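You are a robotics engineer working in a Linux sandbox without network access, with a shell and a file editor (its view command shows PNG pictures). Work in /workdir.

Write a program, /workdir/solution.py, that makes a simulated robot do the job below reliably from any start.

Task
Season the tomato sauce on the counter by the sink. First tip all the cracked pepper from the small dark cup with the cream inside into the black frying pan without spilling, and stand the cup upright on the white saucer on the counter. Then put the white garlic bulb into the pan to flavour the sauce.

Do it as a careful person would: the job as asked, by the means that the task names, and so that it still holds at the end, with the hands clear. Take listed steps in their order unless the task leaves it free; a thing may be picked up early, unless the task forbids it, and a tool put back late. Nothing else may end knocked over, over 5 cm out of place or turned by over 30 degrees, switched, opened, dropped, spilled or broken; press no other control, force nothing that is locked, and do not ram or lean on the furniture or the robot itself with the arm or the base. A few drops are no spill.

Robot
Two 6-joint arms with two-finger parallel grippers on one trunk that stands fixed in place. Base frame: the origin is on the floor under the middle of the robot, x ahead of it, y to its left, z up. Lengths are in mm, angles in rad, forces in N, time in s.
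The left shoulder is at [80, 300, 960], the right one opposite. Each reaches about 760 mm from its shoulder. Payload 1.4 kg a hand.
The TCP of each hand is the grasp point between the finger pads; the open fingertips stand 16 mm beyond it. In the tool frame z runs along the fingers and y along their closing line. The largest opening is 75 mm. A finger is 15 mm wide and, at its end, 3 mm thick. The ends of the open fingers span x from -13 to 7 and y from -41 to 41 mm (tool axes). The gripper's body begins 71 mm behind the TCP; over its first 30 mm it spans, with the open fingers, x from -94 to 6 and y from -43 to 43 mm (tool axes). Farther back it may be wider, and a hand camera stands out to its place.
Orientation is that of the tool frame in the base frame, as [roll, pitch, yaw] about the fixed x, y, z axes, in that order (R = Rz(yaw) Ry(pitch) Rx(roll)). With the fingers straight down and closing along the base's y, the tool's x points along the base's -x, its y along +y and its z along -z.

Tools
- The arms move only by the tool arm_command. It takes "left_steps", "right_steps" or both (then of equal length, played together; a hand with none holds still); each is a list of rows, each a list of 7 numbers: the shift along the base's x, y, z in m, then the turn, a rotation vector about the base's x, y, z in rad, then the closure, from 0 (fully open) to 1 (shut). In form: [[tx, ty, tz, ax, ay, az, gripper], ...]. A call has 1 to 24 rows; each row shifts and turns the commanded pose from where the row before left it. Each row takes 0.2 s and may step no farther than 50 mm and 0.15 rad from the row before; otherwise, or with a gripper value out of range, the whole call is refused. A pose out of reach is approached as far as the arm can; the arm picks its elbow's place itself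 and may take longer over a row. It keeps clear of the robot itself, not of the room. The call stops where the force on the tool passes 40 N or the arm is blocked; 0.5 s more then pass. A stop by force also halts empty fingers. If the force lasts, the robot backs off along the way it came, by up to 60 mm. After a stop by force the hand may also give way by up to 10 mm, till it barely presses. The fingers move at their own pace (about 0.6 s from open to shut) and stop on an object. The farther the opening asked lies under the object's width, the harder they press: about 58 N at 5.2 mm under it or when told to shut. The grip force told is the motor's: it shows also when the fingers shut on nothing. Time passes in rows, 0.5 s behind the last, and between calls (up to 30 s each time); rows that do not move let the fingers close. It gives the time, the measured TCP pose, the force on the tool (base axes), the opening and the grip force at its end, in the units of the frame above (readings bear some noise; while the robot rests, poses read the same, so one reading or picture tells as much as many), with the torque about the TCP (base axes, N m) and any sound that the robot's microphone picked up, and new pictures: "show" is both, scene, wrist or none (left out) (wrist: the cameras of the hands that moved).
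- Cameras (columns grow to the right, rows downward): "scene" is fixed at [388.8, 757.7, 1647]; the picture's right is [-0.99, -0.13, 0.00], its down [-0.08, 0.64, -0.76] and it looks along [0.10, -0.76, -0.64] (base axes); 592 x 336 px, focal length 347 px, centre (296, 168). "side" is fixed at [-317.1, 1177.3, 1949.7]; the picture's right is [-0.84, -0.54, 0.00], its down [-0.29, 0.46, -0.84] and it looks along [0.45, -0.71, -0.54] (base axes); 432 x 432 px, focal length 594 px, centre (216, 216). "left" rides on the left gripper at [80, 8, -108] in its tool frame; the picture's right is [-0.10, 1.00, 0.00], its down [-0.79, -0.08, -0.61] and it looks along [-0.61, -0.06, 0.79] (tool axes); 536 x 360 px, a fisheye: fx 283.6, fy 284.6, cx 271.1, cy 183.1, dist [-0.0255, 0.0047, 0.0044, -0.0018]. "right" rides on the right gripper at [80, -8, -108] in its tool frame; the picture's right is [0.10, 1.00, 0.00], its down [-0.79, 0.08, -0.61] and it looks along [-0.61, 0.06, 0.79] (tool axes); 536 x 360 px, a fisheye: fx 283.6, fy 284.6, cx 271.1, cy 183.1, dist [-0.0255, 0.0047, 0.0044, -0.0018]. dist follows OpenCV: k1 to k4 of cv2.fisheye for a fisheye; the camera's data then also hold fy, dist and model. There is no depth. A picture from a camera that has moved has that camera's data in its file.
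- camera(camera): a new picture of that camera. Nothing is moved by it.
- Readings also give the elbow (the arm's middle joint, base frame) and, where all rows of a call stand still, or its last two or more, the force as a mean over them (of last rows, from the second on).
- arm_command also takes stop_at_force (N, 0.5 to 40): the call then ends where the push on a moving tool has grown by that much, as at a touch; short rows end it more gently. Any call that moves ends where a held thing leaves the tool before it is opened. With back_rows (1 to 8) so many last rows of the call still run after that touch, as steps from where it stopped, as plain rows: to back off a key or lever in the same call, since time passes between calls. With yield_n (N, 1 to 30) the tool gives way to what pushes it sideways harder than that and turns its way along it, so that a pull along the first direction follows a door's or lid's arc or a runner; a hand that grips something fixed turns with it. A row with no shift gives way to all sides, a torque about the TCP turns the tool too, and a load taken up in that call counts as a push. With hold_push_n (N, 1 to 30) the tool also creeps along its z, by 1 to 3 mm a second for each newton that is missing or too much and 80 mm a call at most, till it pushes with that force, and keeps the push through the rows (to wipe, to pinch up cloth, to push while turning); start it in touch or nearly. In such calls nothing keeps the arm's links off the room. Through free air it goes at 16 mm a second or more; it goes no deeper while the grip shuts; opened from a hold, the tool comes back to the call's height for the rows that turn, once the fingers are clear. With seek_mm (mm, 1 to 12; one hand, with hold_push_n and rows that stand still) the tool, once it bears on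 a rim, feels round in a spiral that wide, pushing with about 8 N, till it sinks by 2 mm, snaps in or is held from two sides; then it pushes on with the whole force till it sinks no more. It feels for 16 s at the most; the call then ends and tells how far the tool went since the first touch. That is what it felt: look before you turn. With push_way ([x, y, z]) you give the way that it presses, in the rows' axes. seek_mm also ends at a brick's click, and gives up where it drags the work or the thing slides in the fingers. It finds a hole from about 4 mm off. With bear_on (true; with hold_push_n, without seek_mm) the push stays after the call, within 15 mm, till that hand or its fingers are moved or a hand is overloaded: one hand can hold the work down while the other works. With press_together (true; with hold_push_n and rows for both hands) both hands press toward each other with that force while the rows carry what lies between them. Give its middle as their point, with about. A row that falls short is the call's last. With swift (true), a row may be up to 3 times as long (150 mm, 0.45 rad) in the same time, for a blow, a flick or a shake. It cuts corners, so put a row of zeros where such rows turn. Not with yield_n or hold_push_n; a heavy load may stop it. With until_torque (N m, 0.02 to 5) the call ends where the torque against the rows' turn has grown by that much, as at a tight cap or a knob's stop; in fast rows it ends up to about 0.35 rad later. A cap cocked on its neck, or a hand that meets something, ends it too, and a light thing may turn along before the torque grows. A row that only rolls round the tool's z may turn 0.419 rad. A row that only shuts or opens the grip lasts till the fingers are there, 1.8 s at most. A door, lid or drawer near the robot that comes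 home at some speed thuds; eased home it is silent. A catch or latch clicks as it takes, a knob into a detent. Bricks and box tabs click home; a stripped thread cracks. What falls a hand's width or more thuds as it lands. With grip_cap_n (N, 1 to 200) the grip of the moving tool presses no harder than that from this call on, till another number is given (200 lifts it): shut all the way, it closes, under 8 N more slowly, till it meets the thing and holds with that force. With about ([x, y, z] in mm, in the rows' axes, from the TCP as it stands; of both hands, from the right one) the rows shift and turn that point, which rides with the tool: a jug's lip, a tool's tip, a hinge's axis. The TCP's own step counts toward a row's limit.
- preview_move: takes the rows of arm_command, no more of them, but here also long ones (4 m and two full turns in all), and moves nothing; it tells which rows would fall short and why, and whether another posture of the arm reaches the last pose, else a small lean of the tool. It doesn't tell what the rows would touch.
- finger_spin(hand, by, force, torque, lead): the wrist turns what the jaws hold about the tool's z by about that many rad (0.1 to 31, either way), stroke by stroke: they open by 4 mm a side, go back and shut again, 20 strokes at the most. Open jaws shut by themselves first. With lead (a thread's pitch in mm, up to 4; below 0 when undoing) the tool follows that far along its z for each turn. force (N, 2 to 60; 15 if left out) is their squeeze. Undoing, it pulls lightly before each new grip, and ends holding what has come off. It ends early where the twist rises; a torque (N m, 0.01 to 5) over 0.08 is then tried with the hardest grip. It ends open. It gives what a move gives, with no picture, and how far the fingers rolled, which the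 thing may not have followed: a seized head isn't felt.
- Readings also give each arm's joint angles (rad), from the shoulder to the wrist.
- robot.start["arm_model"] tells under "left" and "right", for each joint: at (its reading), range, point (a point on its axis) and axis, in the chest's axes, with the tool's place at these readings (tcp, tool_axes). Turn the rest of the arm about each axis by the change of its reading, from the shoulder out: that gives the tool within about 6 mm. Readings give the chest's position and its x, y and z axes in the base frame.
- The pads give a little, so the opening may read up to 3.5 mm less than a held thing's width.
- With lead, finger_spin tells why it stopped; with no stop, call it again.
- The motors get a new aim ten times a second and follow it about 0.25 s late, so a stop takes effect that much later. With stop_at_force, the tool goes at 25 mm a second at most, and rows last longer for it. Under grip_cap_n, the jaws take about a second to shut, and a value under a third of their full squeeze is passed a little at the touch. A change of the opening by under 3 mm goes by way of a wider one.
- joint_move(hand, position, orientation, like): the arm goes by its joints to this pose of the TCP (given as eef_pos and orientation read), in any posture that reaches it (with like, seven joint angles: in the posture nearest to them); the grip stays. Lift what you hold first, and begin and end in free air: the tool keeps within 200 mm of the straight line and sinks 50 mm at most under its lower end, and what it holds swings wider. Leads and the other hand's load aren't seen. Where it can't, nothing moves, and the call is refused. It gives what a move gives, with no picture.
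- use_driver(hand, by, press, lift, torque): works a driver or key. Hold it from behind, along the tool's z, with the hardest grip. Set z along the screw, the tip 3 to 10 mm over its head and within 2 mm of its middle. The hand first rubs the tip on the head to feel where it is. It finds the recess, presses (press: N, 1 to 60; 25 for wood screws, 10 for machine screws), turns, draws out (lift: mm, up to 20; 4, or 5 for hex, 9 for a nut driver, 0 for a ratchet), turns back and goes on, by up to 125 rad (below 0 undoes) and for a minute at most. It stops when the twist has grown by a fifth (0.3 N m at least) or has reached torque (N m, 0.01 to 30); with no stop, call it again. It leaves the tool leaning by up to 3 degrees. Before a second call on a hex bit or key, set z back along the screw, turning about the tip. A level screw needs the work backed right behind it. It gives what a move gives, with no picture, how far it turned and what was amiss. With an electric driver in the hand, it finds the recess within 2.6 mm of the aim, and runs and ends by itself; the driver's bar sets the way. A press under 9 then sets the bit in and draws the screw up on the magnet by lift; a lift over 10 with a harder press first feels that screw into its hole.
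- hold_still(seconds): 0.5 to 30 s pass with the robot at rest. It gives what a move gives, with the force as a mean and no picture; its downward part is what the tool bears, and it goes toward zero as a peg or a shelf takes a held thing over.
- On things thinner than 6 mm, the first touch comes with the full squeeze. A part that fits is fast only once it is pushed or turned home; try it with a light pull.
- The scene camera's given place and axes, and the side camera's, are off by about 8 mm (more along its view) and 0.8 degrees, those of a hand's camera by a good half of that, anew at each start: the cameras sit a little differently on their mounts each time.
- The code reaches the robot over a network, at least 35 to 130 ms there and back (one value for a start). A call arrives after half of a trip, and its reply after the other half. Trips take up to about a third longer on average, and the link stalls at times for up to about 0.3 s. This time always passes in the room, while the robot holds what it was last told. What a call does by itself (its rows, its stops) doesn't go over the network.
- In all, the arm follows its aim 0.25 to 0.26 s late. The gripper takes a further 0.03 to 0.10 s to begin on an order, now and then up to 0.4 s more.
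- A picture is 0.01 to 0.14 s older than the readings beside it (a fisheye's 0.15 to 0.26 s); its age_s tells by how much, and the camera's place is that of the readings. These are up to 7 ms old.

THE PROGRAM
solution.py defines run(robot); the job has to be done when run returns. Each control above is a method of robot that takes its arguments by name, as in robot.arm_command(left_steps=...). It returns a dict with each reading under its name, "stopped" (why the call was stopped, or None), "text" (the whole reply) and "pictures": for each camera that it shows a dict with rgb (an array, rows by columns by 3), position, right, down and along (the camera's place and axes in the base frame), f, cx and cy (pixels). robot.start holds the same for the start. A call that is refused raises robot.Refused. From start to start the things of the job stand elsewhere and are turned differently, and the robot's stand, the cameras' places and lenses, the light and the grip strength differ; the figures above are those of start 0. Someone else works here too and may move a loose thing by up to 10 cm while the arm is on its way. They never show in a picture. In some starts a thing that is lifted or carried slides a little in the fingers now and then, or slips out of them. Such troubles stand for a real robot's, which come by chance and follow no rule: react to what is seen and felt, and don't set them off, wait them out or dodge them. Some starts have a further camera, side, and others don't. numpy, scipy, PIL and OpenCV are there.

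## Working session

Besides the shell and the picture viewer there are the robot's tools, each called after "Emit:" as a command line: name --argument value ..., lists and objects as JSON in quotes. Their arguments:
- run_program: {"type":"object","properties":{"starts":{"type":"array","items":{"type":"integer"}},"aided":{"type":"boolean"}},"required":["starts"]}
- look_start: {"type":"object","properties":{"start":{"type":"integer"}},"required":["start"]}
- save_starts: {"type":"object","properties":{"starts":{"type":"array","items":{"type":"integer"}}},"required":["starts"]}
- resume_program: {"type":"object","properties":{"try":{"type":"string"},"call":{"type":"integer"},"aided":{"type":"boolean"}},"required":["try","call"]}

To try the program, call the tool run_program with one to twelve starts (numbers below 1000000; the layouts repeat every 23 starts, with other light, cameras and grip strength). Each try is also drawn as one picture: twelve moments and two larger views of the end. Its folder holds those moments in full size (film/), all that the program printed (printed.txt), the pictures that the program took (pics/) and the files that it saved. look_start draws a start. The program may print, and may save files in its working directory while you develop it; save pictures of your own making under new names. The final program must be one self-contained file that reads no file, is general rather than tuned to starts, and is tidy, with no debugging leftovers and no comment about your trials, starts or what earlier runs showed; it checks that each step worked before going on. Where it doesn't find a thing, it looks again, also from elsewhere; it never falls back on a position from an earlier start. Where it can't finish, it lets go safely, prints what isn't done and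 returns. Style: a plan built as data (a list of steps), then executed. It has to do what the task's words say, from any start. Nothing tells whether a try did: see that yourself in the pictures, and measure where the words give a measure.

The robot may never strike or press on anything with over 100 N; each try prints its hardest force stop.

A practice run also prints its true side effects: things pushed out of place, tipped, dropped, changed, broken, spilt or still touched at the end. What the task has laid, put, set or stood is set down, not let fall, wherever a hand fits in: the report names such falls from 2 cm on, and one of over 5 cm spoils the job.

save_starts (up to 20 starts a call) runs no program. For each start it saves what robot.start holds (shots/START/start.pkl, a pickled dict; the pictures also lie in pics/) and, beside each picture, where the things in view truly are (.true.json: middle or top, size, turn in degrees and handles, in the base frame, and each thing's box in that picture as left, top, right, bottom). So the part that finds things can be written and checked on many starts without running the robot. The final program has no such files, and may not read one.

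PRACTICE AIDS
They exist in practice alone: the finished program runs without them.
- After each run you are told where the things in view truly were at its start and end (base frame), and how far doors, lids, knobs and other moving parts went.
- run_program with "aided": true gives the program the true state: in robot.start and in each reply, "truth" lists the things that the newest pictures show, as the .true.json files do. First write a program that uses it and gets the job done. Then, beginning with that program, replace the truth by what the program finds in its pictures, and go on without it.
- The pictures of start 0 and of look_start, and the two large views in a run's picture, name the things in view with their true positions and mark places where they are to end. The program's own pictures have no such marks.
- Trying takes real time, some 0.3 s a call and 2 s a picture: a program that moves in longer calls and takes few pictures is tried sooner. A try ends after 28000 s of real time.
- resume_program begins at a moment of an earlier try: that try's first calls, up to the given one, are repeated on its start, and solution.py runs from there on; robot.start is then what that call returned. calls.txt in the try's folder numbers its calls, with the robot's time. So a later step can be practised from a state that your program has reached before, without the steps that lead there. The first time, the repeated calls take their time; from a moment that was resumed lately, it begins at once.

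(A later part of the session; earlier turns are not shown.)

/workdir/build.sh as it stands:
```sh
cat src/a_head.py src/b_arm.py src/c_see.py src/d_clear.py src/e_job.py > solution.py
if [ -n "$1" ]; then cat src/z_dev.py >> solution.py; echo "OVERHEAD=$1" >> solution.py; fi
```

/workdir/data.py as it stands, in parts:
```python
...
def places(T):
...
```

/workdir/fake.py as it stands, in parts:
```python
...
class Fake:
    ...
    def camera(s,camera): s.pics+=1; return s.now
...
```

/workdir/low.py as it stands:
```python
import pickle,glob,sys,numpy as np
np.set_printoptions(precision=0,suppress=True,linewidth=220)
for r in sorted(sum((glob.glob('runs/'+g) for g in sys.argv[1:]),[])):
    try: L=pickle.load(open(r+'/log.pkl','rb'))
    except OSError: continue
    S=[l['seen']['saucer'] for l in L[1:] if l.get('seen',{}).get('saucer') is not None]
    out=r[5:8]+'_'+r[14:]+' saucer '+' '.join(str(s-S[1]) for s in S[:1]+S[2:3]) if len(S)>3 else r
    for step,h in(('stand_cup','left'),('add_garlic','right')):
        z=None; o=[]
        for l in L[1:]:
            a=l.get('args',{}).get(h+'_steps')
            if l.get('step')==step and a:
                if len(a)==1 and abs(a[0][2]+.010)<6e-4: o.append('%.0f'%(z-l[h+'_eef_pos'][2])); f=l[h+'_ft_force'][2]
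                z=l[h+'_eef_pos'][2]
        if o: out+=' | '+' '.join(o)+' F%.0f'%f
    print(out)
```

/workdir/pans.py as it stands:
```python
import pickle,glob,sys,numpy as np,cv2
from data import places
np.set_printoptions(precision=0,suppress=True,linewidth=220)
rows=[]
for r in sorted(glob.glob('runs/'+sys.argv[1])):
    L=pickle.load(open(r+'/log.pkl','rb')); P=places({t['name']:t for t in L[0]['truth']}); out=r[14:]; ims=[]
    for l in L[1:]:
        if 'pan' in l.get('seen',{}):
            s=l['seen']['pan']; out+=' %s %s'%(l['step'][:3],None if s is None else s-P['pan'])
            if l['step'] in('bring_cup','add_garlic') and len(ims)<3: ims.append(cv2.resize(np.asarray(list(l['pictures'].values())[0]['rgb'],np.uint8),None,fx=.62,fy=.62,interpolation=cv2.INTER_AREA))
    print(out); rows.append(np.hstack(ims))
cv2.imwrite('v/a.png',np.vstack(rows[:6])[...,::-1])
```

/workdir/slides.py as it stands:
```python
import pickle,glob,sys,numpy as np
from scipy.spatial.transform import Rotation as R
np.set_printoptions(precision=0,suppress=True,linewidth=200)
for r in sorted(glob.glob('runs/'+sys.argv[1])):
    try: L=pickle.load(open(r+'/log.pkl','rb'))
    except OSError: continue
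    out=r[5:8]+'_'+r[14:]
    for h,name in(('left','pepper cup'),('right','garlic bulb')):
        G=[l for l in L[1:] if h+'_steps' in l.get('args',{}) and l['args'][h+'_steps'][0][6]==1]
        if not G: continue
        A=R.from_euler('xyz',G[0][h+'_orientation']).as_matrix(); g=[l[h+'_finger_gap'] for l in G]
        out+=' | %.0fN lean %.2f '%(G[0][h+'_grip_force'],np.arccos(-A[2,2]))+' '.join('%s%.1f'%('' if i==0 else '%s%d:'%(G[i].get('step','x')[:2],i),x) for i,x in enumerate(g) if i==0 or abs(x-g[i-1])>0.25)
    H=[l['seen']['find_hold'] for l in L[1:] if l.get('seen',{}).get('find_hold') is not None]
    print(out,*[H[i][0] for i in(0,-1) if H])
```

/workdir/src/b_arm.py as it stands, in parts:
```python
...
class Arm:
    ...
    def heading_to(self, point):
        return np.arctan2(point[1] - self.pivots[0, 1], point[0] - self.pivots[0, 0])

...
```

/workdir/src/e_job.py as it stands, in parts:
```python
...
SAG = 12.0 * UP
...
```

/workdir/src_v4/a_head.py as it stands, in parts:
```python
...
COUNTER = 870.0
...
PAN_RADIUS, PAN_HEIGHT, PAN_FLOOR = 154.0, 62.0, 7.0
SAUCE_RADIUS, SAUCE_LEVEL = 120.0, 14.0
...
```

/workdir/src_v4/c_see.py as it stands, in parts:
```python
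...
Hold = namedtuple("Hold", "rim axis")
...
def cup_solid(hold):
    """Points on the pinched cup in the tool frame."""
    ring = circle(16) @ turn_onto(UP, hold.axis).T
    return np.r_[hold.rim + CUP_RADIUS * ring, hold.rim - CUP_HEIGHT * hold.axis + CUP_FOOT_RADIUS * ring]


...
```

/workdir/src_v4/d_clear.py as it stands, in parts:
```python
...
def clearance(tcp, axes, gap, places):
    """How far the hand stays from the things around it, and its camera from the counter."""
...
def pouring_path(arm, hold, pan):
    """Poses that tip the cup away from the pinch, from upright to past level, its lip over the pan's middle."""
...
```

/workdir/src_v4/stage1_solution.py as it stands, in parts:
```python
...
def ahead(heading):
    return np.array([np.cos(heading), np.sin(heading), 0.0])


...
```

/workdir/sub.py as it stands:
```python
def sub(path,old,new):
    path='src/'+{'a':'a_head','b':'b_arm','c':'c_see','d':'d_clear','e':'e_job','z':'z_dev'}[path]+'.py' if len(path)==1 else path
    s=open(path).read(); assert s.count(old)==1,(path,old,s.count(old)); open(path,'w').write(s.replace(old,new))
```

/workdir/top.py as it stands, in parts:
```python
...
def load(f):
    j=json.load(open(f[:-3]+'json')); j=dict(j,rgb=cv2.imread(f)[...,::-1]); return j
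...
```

```bash
cd /workdir && cat > sagp.py <<'E'
import pickle,glob,sys,numpy as np,solution as S
from data import places
np.set_printoptions(precision=0,suppress=True,linewidth=220)
for r in sorted(glob.glob('runs/'+sys.argv[1])):
  L=pickle.load(open(r+'/log.pkl','rb')); aim=np.array(L[0]['left_eef_pos']); H=None; pan=places({t['name']:t for t in L[0]['truth']})['pan']; o=r[14:]
  for l in L[1:]:
    if l.get('seen',{}).get('find_hold'): H=S.Hold(*l['seen']['find_hold'])
    a=l['args'].get('left_steps')
    if a:
      aim=aim+np.array(a)[:,:3].sum(0)*1000
      if l['step'] in('bring_cup','pour'):
        p=np.array(l['left_eef_pos']); R=S.Rotation.from_euler('xyz',l['left_orientation']).as_matrix()
        c=[np.array(t['centre']) for t in l['truth'] if t['name']=='pepper cup'][0]; e=c-(p+R@(H.rim-25.5*H.axis))
        o+=' | sag %d err %s cup %d hand %d'%(p[2]-aim[2],e,(S.cup_solid(H)@R.T+p+e)[:,2].min()-870,S.clearance(p+e,R,7,{'pan':pan}))
  print(o)
E
python sagp.py '040*'; python sagp.py '037*'
```

```text
118 | sag -10 err [-6. -4.  4.] cup 115 hand 76 | sag -25 err [-7. -5.  5.] cup 78 hand 36 | sag -10 err [-11.  -5.   8.] cup 142 hand 56 | sag -7 err [-5. -6.  5.] cup 104 hand 58
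146 | sag -8 err [-10.   2.   5.] cup 117 hand 79 | sag -25 err [-9.  3. -0.] cup 73 hand 37 | sag -15 err [-10.   4.  -1.] cup 135 hand 47 | sag -4 err [-7.  3.  2.] cup 104 hand 66
149 | sag -9 err [-7. 12. -8.] cup 103 hand 65 | sag -25 err [  3.   2. -20.] cup 53 hand 13 | sag -12 err [ 13.  -1. -22.] cup 115 hand 16 | sag -3 err [  4.   4. -17.] cup 85 hand 39
159 | sag -12 err [-3.  9. -9.] cup 106 hand 62 | sag -38 err [  4.   0. -20.] cup 40 hand 6 | sag -29 err [  9.  -5. -22.] cup 93 hand 5 | sag -9 err [  6.  -2. -16.] cup 81 hand 22
11 | sag -11 err [ -0.   5. -10.] cup 101 hand 61 | sag -26 err [  7.   3. -23.] cup 50 hand 13 | sag -11 err [ 16.  -4. -20.] cup 122 hand 13 | sag -7 err [  5.  -3. -19.] cup 80 hand 39
125 | sag -3 err [-13.  -8.  13.] cup 132 hand 92 | sag -22 err [-14.   0.  21.] cup 98 hand 53 | sag -20 err [-27.   5.  23.] cup 146 hand 68 | sag -10 err [-13.  -2.  20.] cup 116 hand 66
140 | sag -10 err [-10.   4.   7.] cup 110 hand 78 | sag -27 err [-15.  10.  -1.] cup 70 hand 31 | sag -12 err [-13.  10.  -5.] cup 129 hand 45 | sag -12 err [-13.  10.  -5.] cup 129 hand 45 | sag -10 err [-16.   6.   3.] cup 99 hand 56
146 | sag -8 err [-7.  0.  4.] cup 117 hand 78 | sag -25 err [-9.  3. -1.] cup 72 hand 34 | sag -11 err [-10.   3.   0.] cup 137 hand 44 | sag -11 err [-10.   3.   0.] cup 137 hand 45 | sag -8 err [-8. -0.  1.] cup 99 hand 56
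17 | sag -16 err [ -1.  18. -14.] cup 92 hand 53 | sag -9 err [  7.   7. -27.] cup 62 hand 6 | sag -33 err [ 16.   3. -29.] cup 84 hand -7 | sag -21 err [  8.  10. -27.] cup 67 hand 0
21 | sag -13 err [-4.  6. -9.] cup 101 hand 62 | sag -32 err [  1.   3. -21.] cup 45 hand 8 | sag -28 err [  9.   1. -22.] cup 100 hand 4 | sag -12 err [  4.  -0. -17.] cup 77 hand 20
```

```bash
cd /workdir && python - <<'E'
from sub import sub
sub('d','''    # The loaded hand falls short of its readings.
    target = pan + 22.0 * ahead(arm.heading_to(pan))
''','''    # The loaded hand falls short of its aim and hangs below it, the more so the higher the pan appears to its camera.
    target = pan + 20.0 * ahead(arm.heading_to(pan))
    brim = COUNTER + PAN_HEIGHT + 22.0 + 1.8 * np.clip(pan[2] - COUNTER - SAUCE_LEVEL, -5.0, 15.0)
''')
sub('d','floor = COUNTER + PAN_HEIGHT + np.interp','floor = brim + np.interp')
sub('e','path = [(tcp + SAG, axes) for tcp, axes in pouring_path(arm, self.hold, self.places["pan"])]','path = pouring_path(arm, self.hold, self.places["pan"])')
E
sh build.sh && python fake.py "range(23)" 2>&1 | awk -F'$' '{printf "%s; ", $NF}'; sh build.sh 0
```

```text
1 197 33 12 1.6 room 46; 3 190 33 12 1.5 room 45; 0 194 33 12 1.5 room 44; 1 190 33 12 1.3 room 45; 3 198 33 12 1.4 room 45; 3 188 33 12 1.3 room 45; 3 189 33 12 1.5 room 46; 3 196 33 12 1.6 room 45; 0 191 31 12 1.6 room 44; 3 191 33 12 1.5 room 45; 0 186 31 12 1.4 room 44; 5 190 33 12 1.3 room 45; 3 194 33 12 1.3 room 46; 1 197 31 12 1.5 room 45; 0 187 33 12 1.3 room 45; 2 185 33 12 1.3 room 45; 1 198 33 12 1.4 room 46; 3 195 33 12 1.6 room 46; 4 191 33 12 1.3 room 44; 0 196 33 12 1.4 room 44; 2 188 33 12 1.4 room 46; 3 194 33 12 1.6 room 45; 1 204 31 12 1.7 room 45; 
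```

Emit:
run_program --starts '[155,159,151,150,142]' --aided true

```text
start 155: the program ran to its end; ended at 79 s after 50 calls; force stops 0; side effects: none; picture: runs/041_start155/film.png
truly, at the start (base frame, mm): pepper cup middle [682.0, 70.0, 895.0], turned -90.0 degrees; frying pan middle [712.0, -220.0, 928.0], turned -35.0 degrees; saucer middle [462.0, 219.0, 882.0], turned -121.0 degrees; garlic bulb middle [592.0, -360.0, 896.0], turned -90.0 degrees; dishwasher start button middle [362.0, -380.0, 751.0], slid to -0.0 (shut 0.0, open 2.0); dishwasher program dial middle [353.0, -100.0, 757.0], turned to 0.0 degrees (shut 0.0, open 240.0); dishwasher power button middle [362.0, -40.0, 751.0], slid to -0.0 (shut 0.0, open 2.0); sponge middle [700.0, 230.0, 886.0]
truly, at the end (base frame, mm): pepper cup middle [466.0, 214.0, 909.0], turned -95.0 degrees; frying pan middle [712.0, -220.0, 928.0], turned -35.0 degrees; saucer middle [462.0, 219.0, 882.0], turned -121.0 degrees; garlic bulb middle [576.0, -155.0, 909.0], turned -2.0 degrees; dishwasher program dial middle [353.0, -100.0, 757.0], turned to 0.0 degrees (shut 0.0, open 240.0); dishwasher start button middle [362.0, -380.0, 751.0], slid to -0.0 (shut 0.0, open 2.0); dishwasher power button middle [362.0, -40.0, 751.0], slid to -0.0 (shut 0.0, open 2.0); sponge middle [700.0, 230.0, 886.0]
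truly, parts that move: dishwasher start button slides from 0 (shut) to 2 (open) mm: -0 at the start, -0 to -0 on the way, -0 at the end; dishwasher program dial turns from 0 (shut) to 240 (open) degrees: 0 at the start, 0 to 0 on the way, 0 at the end; dishwasher power button slides from 0 (shut) to 2 (open) mm: -0 at the start, -0 to -0 on the way, -0 at the end; dish soap pump slides from 0 (shut) to 13 (open) mm: -0 at the start, -0 to -0 on the way, -0 at the end; lower oven mode dial turns from 0 (shut) to 270 (open) degrees: 0 at the start, 0 to 0 on the way, 0 at the end
Done: the pepper is in the pan.
Done: the cup stands on the saucer.
Done: the garlic is in the pan.

start 159: the program ran to its end; ended at 75 s after 50 calls; force stops 0; side effects: none; picture: runs/041_start159/film.png
truly, at the start (base frame, mm): pepper cup middle [720.0, 170.0, 895.0], turned -90.0 degrees; frying pan middle [750.0, -120.0, 928.0], turned -35.0 degrees; saucer middle [479.0, 311.0, 882.0], turned -77.0 degrees; garlic bulb middle [630.0, -260.0, 896.0], turned -90.0 degrees; dishwasher start button middle [412.0, -280.0, 751.0], slid to -0.0 (shut 0.0, open 2.0); dishwasher power button middle [412.0, 60.0, 751.0], slid to -0.0 (shut 0.0, open 2.0); lower oven mode dial middle [384.0, -579.0, 989.0], turned to 0.0 degrees (shut 0.0, open 270.0); dishwasher program dial middle [403.0, 0.0, 757.0], turned to 0.0 degrees (shut 0.0, open 240.0); sponge middle [750.0, 330.0, 886.0]
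truly, at the end (base frame, mm): pepper cup middle [481.0, 309.0, 909.0], turned -74.0 degrees; frying pan middle [750.0, -120.0, 928.0], turned -35.0 degrees; saucer middle [479.0, 311.0, 882.0], turned -77.0 degrees; garlic bulb middle [602.0, -70.0, 907.0], turned -85.0 degrees; dishwasher start button middle [412.0, -280.0, 751.0], slid to -0.0 (shut 0.0, open 2.0); lower oven mode dial middle [384.0, -579.0, 989.0], turned to 0.0 degrees (shut 0.0, open 270.0); dishwasher power button middle [412.0, 60.0, 751.0], slid to -0.0 (shut 0.0, open 2.0); dishwasher program dial middle [403.0, 0.0, 757.0], turned to 0.0 degrees (shut 0.0, open 240.0)
truly, parts that move: dishwasher start button slides from 0 (shut) to 2 (open) mm: -0 at the start, -0 to -0 on the way, -0 at the end; dishwasher power button slides from 0 (shut) to 2 (open) mm: -0 at the start, -0 to -0 on the way, -0 at the end; lower oven mode dial turns from 0 (shut) to 270 (open) degrees: 0 at the start, 0 to 0 on the way, 0 at the end; dishwasher program dial turns from 0 (shut) to 240 (open) degrees: 0 at the start, 0 to 0 on the way, 0 at the end; dish soap pump slides from 0 (shut) to 13 (open) mm: -0 at the start, -0 to -0 on the way, -0 at the end
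Done: the pepper is in the pan.
Done: the cup stands on the saucer.
Done: the garlic is in the pan.

start 151: the program ran to its end; ended at 75 s after 49 calls; force stops 0; side effects: none; picture: runs/041_start151/film.png
truly, at the start (base frame, mm): pepper cup middle [699.0, 225.0, 895.0], turned 7.0 degrees; frying pan middle [653.0, -120.0, 928.0], turned -35.0 degrees; saucer middle [465.0, 335.0, 882.0], turned 79.0 degrees; garlic bulb middle [533.0, -260.0, 896.0], turned -90.0 degrees; dishwasher start button middle [312.0, -280.0, 751.0], slid to -0.0 (shut 0.0, open 2.0); lower oven mode dial middle [284.0, -579.0, 989.0], turned to 0.0 degrees (shut 0.0, open 270.0)
truly, at the end (base frame, mm): pepper cup middle [465.0, 333.0, 909.0], turned 19.0 degrees; frying pan middle [653.0, -120.0, 928.0], turned -35.0 degrees; saucer middle [465.0, 335.0, 882.0], turned 79.0 degrees; garlic bulb middle [515.0, -67.0, 909.0], turned -5.0 degrees; sponge middle [650.0, 330.0, 886.0]; lower oven mode dial middle [284.0, -579.0, 989.0], turned to 0.0 degrees (shut 0.0, open 270.0); dishwasher program dial middle [303.0, 0.0, 757.0], turned to 0.0 degrees (shut 0.0, open 240.0)
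truly, parts that move: dishwasher start button slides from 0 (shut) to 2 (open) mm: -0 at the start, -0 to -0 on the way, -0 at the end; lower oven mode dial turns from 0 (shut) to 270 (open) degrees: 0 at the start, 0 to 0 on the way, 0 at the end; dishwasher power button slides from 0 (shut) to 2 (open) mm: -0 at the start, -0 to -0 on the way, -0 at the end; dishwasher program dial turns from 0 (shut) to 240 (open) degrees: 0 at the start, 0 to 0 on the way, 0 at the end; dish soap pump slides from 0 (shut) to 13 (open) mm: -0 at the start, -0 to -0 on the way, -0 at the end
Done: the pepper is in the pan.
Done: the cup stands on the saucer.
Done: the garlic is in the pan.

start 150: the program ran to its end; ended at 76 s after 49 calls; force stops 0; side effects: none; picture: runs/041_start150/film.png
truly, at the start (base frame, mm): pepper cup middle [679.0, 93.0, 895.0], turned 90.0 degrees; frying pan middle [640.0, -245.0, 928.0], turned -35.0 degrees; saucer middle [448.0, 227.0, 882.0], turned 103.0 degrees; garlic bulb middle [520.0, -385.0, 896.0], turned -90.0 degrees; dishwasher start button middle [362.0, -380.0, 751.0], slid to -0.0 (shut 0.0, open 2.0); dishwasher program dial middle [353.0, -100.0, 757.0], turned to 0.0 degrees (shut 0.0, open 240.0); dishwasher power button middle [362.0, -40.0, 751.0], slid to -0.0 (shut 0.0, open 2.0); sponge middle [700.0, 230.0, 886.0]
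truly, at the end (base frame, mm): pepper cup middle [449.0, 225.0, 909.0], turned 90.0 degrees; frying pan middle [640.0, -245.0, 928.0], turned -35.0 degrees; saucer middle [448.0, 227.0, 882.0], turned 103.0 degrees; garlic bulb middle [497.0, -194.0, 908.0], turned -13.0 degrees; dishwasher program dial middle [353.0, -100.0, 757.0], turned to 0.0 degrees (shut 0.0, open 240.0); dishwasher start button middle [362.0, -380.0, 751.0], slid to -0.0 (shut 0.0, open 2.0); dishwasher power button middle [362.0, -40.0, 751.0], slid to -0.0 (shut 0.0, open 2.0); sponge middle [700.0, 230.0, 886.0]
truly, parts that move: dishwasher start button slides from 0 (shut) to 2 (open) mm: -0 at the start, -0 to -0 on the way, -0 at the end; dishwasher program dial turns from 0 (shut) to 240 (open) degrees: 0 at the start, 0 to 0 on the way, 0 at the end; dishwasher power button slides from 0 (shut) to 2 (open) mm: -0 at the start, -0 to -0 on the way, -0 at the end; dish soap pump slides from 0 (shut) to 13 (open) mm: -0 at the start, -0 to -0 on the way, -0 at the end; lower oven mode dial turns from 0 (shut) to 270 (open) degrees: 0 at the start, 0 to 0 on the way, 0 at the end; dishwasher door turns from 0 (shut) to 88 (open) degrees: -0 at the start, -0 to -0 on the way, -0 at the end
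Done: the pepper is in the pan.
Done: the cup stands on the saucer.
Done: the garlic is in the pan.

start 142: the program ran to its end; ended at 78 s after 48 calls; force stops 0; side effects: none; picture: runs/041_start142/film.png
truly, at the start (base frame, mm): pepper cup middle [724.0, 221.0, 895.0], turned 179.0 degrees; frying pan middle [713.0, -120.0, 928.0], turned -35.0 degrees; saucer middle [481.0, 289.0, 882.0], turned -110.0 degrees; garlic bulb middle [593.0, -260.0, 896.0], turned -90.0 degrees; dishwasher start button middle [362.0, -280.0, 751.0], slid to -0.0 (shut 0.0, open 2.0); dishwasher power button middle [362.0, 60.0, 751.0], slid to -0.0 (shut 0.0, open 2.0); dishwasher program dial middle [353.0, 0.0, 757.0], turned to 0.0 degrees (shut 0.0, open 240.0); sponge middle [700.0, 330.0, 886.0]
truly, at the end (base frame, mm): pepper cup middle [486.0, 289.0, 909.0], turned 178.0 degrees; frying pan middle [713.0, -120.0, 928.0], turned -35.0 degrees; saucer middle [481.0, 289.0, 882.0], turned -110.0 degrees; garlic bulb middle [567.0, -74.0, 907.0], turned -27.0 degrees; dishwasher start button middle [362.0, -280.0, 751.0], slid to -0.0 (shut 0.0, open 2.0); dishwasher program dial middle [353.0, 0.0, 757.0], turned to 0.0 degrees (shut 0.0, open 240.0); dishwasher power button middle [362.0, 60.0, 751.0], slid to -0.0 (shut 0.0, open 2.0); sponge middle [700.0, 330.0, 886.0]
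truly, parts that move: dishwasher start button slides from 0 (shut) to 2 (open) mm: -0 at the start, -0 to -0 on the way, -0 at the end; dishwasher power button slides from 0 (shut) to 2 (open) mm: -0 at the start, -0 to -0 on the way, -0 at the end; dishwasher program dial turns from 0 (shut) to 240 (open) degrees: 0 at the start, 0 to 0 on the way, 0 at the end; dish soap pump slides from 0 (shut) to 13 (open) mm: -0 at the start, -0 to -0 on the way, -0 at the end; lower oven mode dial turns from 0 (shut) to 270 (open) degrees: 0 at the start, 0 to 0 on the way, 0 at the end
Done: the pepper is in the pan.
Done: the cup stands on the saucer.
Done: the garlic is in the pan.
```

```bash
cd /workdir && python sagp.py '041*'; python low.py '041*'; python slides.py '041*'; python lips.py 41; python pans.py '041*'
```

```text
142 | sag -12 err [-9.  5. -6.] cup 104 hand 64 | sag -28 err [  1.  -3. -10.] cup 77 hand 33 | sag -26 err [  1.  -5. -11.] cup 123 hand 38 | sag -10 err [ 1. -4. -6.] cup 107 hand 49
150 | sag -13 err [ -0.   9. -18.] cup 91 hand 51 | sag -41 err [  6.   1. -32.] cup 50 hand 14 | sag -28 err [ 17.  -6. -33.] cup 114 hand 15 | sag -13 err [  7.   4. -28.] cup 90 hand 32
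151 | sag -10 err [-12.   1.   2.] cup 116 hand 74 | sag -27 err [-9. -0.  2.] cup 76 hand 33 | sag -19 err [-11.   2.   4.] cup 136 hand 47 | sag -6 err [-8.  0.  3.] cup 106 hand 53
155 | sag -15 err [ -5.  14. -14.] cup 90 hand 54 | sag -16 err [  6.   0. -29.] cup 77 hand 20 | sag -33 err [ 16.  -4. -35.] cup 106 hand 10 | sag -24 err [  8.   2. -27.] cup 92 hand 23
159 | sag -14 err [ 1.  5. -7.] cup 104 hand 61 | sag -27 err [ -1.   1. -18.] cup 76 hand 34 | sag -27 err [  6.  -1. -23.] cup 127 hand 30 | sag -8 err [  2.   3. -14.] cup 107 hand 49
041_142 saucer [ 1. -9. -3.] [-0.  0. -1.] | 11 1 F3 | 4 2 F6
041_150 saucer [ 0. -6. -7.] [-1.  1. -0.] | 7 1 F4 | 5 5 2 F9
041_151 saucer [3. 0. 3.] [1. 1. 0.] | 8 -0 F4 | 9 9 1 F5
041_155 saucer [-1. -7. -7.] [-0. -1. -1.] | 4 0 F5 | 6 3 1 F6
041_159 saucer [ 3. -8. -2.] [ 0.  2. -1.] | 9 3 F3 | 4 6 1 F5
041_142 | 60N lean 0.90 8.2 pi1:7.9 | 60N lean 0.44 55.8 ad5:56.1 [-11. -32.  -5.] [ -9. -32.  -7.]
041_150 | 55N lean 0.86 7.6 | 55N lean 0.46 56.2 [-10. -33.  -5.] [ -8. -31.  -7.]
041_151 | 51N lean 0.84 10.4 pi1:10.1 | 52N lean 0.38 55.7 ad5:56.0 [-15. -34.  -5.] [-14. -32.  -6.]
041_155 | 58N lean 0.89 7.9 | 58N lean 0.40 56.2 ad6:56.5 [ -9. -34.  -2.] [ -6. -33.  -4.]
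041_159 | 51N lean 0.93 11.1 pi1:9.5 br3:6.5 st7:6.1 | 51N lean 0.61 52.9 [-16. -37.  -7.] [ -9. -35.  -8.]
0 041_start151 [  3.  -7. 124.] 2.1 True [-2. -4. 76.] 1.14 4.8
1 041_start142 [  8. -19. 110.] 2.07 True [  2. -13.  78.] 1.12 4.9
1 041_start150 [ 24. -36. 101.] 2.08 True [  2. -22.  53.] 1.1 4.9
1 041_start155 [ 27. -29.  93.] 2.08 True [ -1. -15.  77.] 1.14 5.0
1 041_start159 [ 14. -22. 114.] 2.12 True [-10. -23.  80.] 1.04 5.0
142 loc [-11.  -4.   7.] bri [-10.  -2.   4.] add [0. 6. 8.] che [-6.  5.  9.]
150 loc [-6. -6. -3.] bri [ -7. -12.   8.] add [-3. -2. -6.] che [-2. -5. -2.]
151 loc [ -9. -11.  -6.] bri [-3.  7. -4.] add [-1. -5. -5.] che [-4. -8. -2.]
155 loc [-12.  -7.  -3.] bri [ -5. -11.   8.] add [-2. -3. -6.] che [-3. -4. -5.]
159 loc [-19.  -3.  -9.] bri [-11.  -6.   7.] add [-0. -3. -8.] che [-1. -4. -8.]
```

```bash
cd /workdir && python - <<'E'
from sub import sub
sub('d','22.0 + 1.8 * np.clip(pan[2] - COUNTER - SAUCE_LEVEL, -5.0, 15.0)','24.0 + 2.6 * np.clip(pan[2] - COUNTER - SAUCE_LEVEL, -4.0, 12.0)')
sub('d','pan + 20.0 * ahead','pan + 12.0 * ahead')
sub('b','''                pieces = 1 + int(max(np.linalg.norm(row[:3]) / (pace + 10.0), np.linalg.norm(row[3:]) / (turn_pace + 0.05),
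                                     np.abs(joints - before).max() / (turn_pace + 0.12)))
''','''                sizes = np.r_[np.linalg.norm(row.reshape(2, 3), axis=1), np.abs(joints - before).max()]
                pieces = 1 + int((sizes / [pace + 10.0, turn_pace + 0.05, turn_pace + 0.12]).max())
''')
sub('c','''    corners = np.array([(x, gap / 2 + y, z) for z, xs, thick in ((16, (-13, 7), 3), (-28, (-32, 7), 14), (-71, (-94, 7), 23))
                        for x in xs for y in (0, thick)], float)
''','''    sections = (16, (-13, 7), 3), (-28, (-32, 7), 14), (-71, (-94, 7), 23)
    corners = np.array([(x, gap / 2 + y, z) for z, xs, thick in sections for x in xs for y in (0, thick)], float)
''')
E
sh build.sh; awk 'length>121' solution.py; python fake.py "range(0,23,4)" | cut -c1-150; cp solution.py final_candidate_3.py
```

```text
0 w-410 |534,-308 s-69 l22 c14 $9 |646,215 s-3 l41 c21 $2 |463,281 s-5 l41 c7 $0 |513,-116 s-34 l20 c25 $1 197 33 12 1.6 room 47
4 w-360 |591,-260 s26 l26 c8 $4 |736,252 s-11 l56 c5 $5 |480,322 s-5 l57 c9 $0 |558,-74 s5 l29 c25 $3 198 33 12 1.9 room 46
8 w-410 |469,-300 s-78 l18 c21 $11 |609,220 s-12 l45 c20 $1 |420,210 s-5 l45 c7 $0 |449,-111 s-34 l17 c30 $0 191 31 12 1.7 room 45
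12 w-460 |518,-385 s17 l42 c6 $7 |683,126 s14 l47 c25 $3 |453,260 s-5 l47 c7 $0 |481,-190 s-8 l43 c26 $3 194 33 12 1.7 room 47
16 w-410 |538,-308 s-69 l22 c14 $9 |638,152 s5 l45 c22 $1 |537,322 s-4 l45 c7 $0 |517,-116 s-34 l20 c25 $1 198 33 12 1.6 room 47
20 w-360 |486,-260 s17 l34 c9 $5 |590,202 s-4 l43 c22 $1 |451,383 s-5 l43 c7 $0 |468,-71 s-7 l23 c21 $2 188 33 12 1.4 room 47
```

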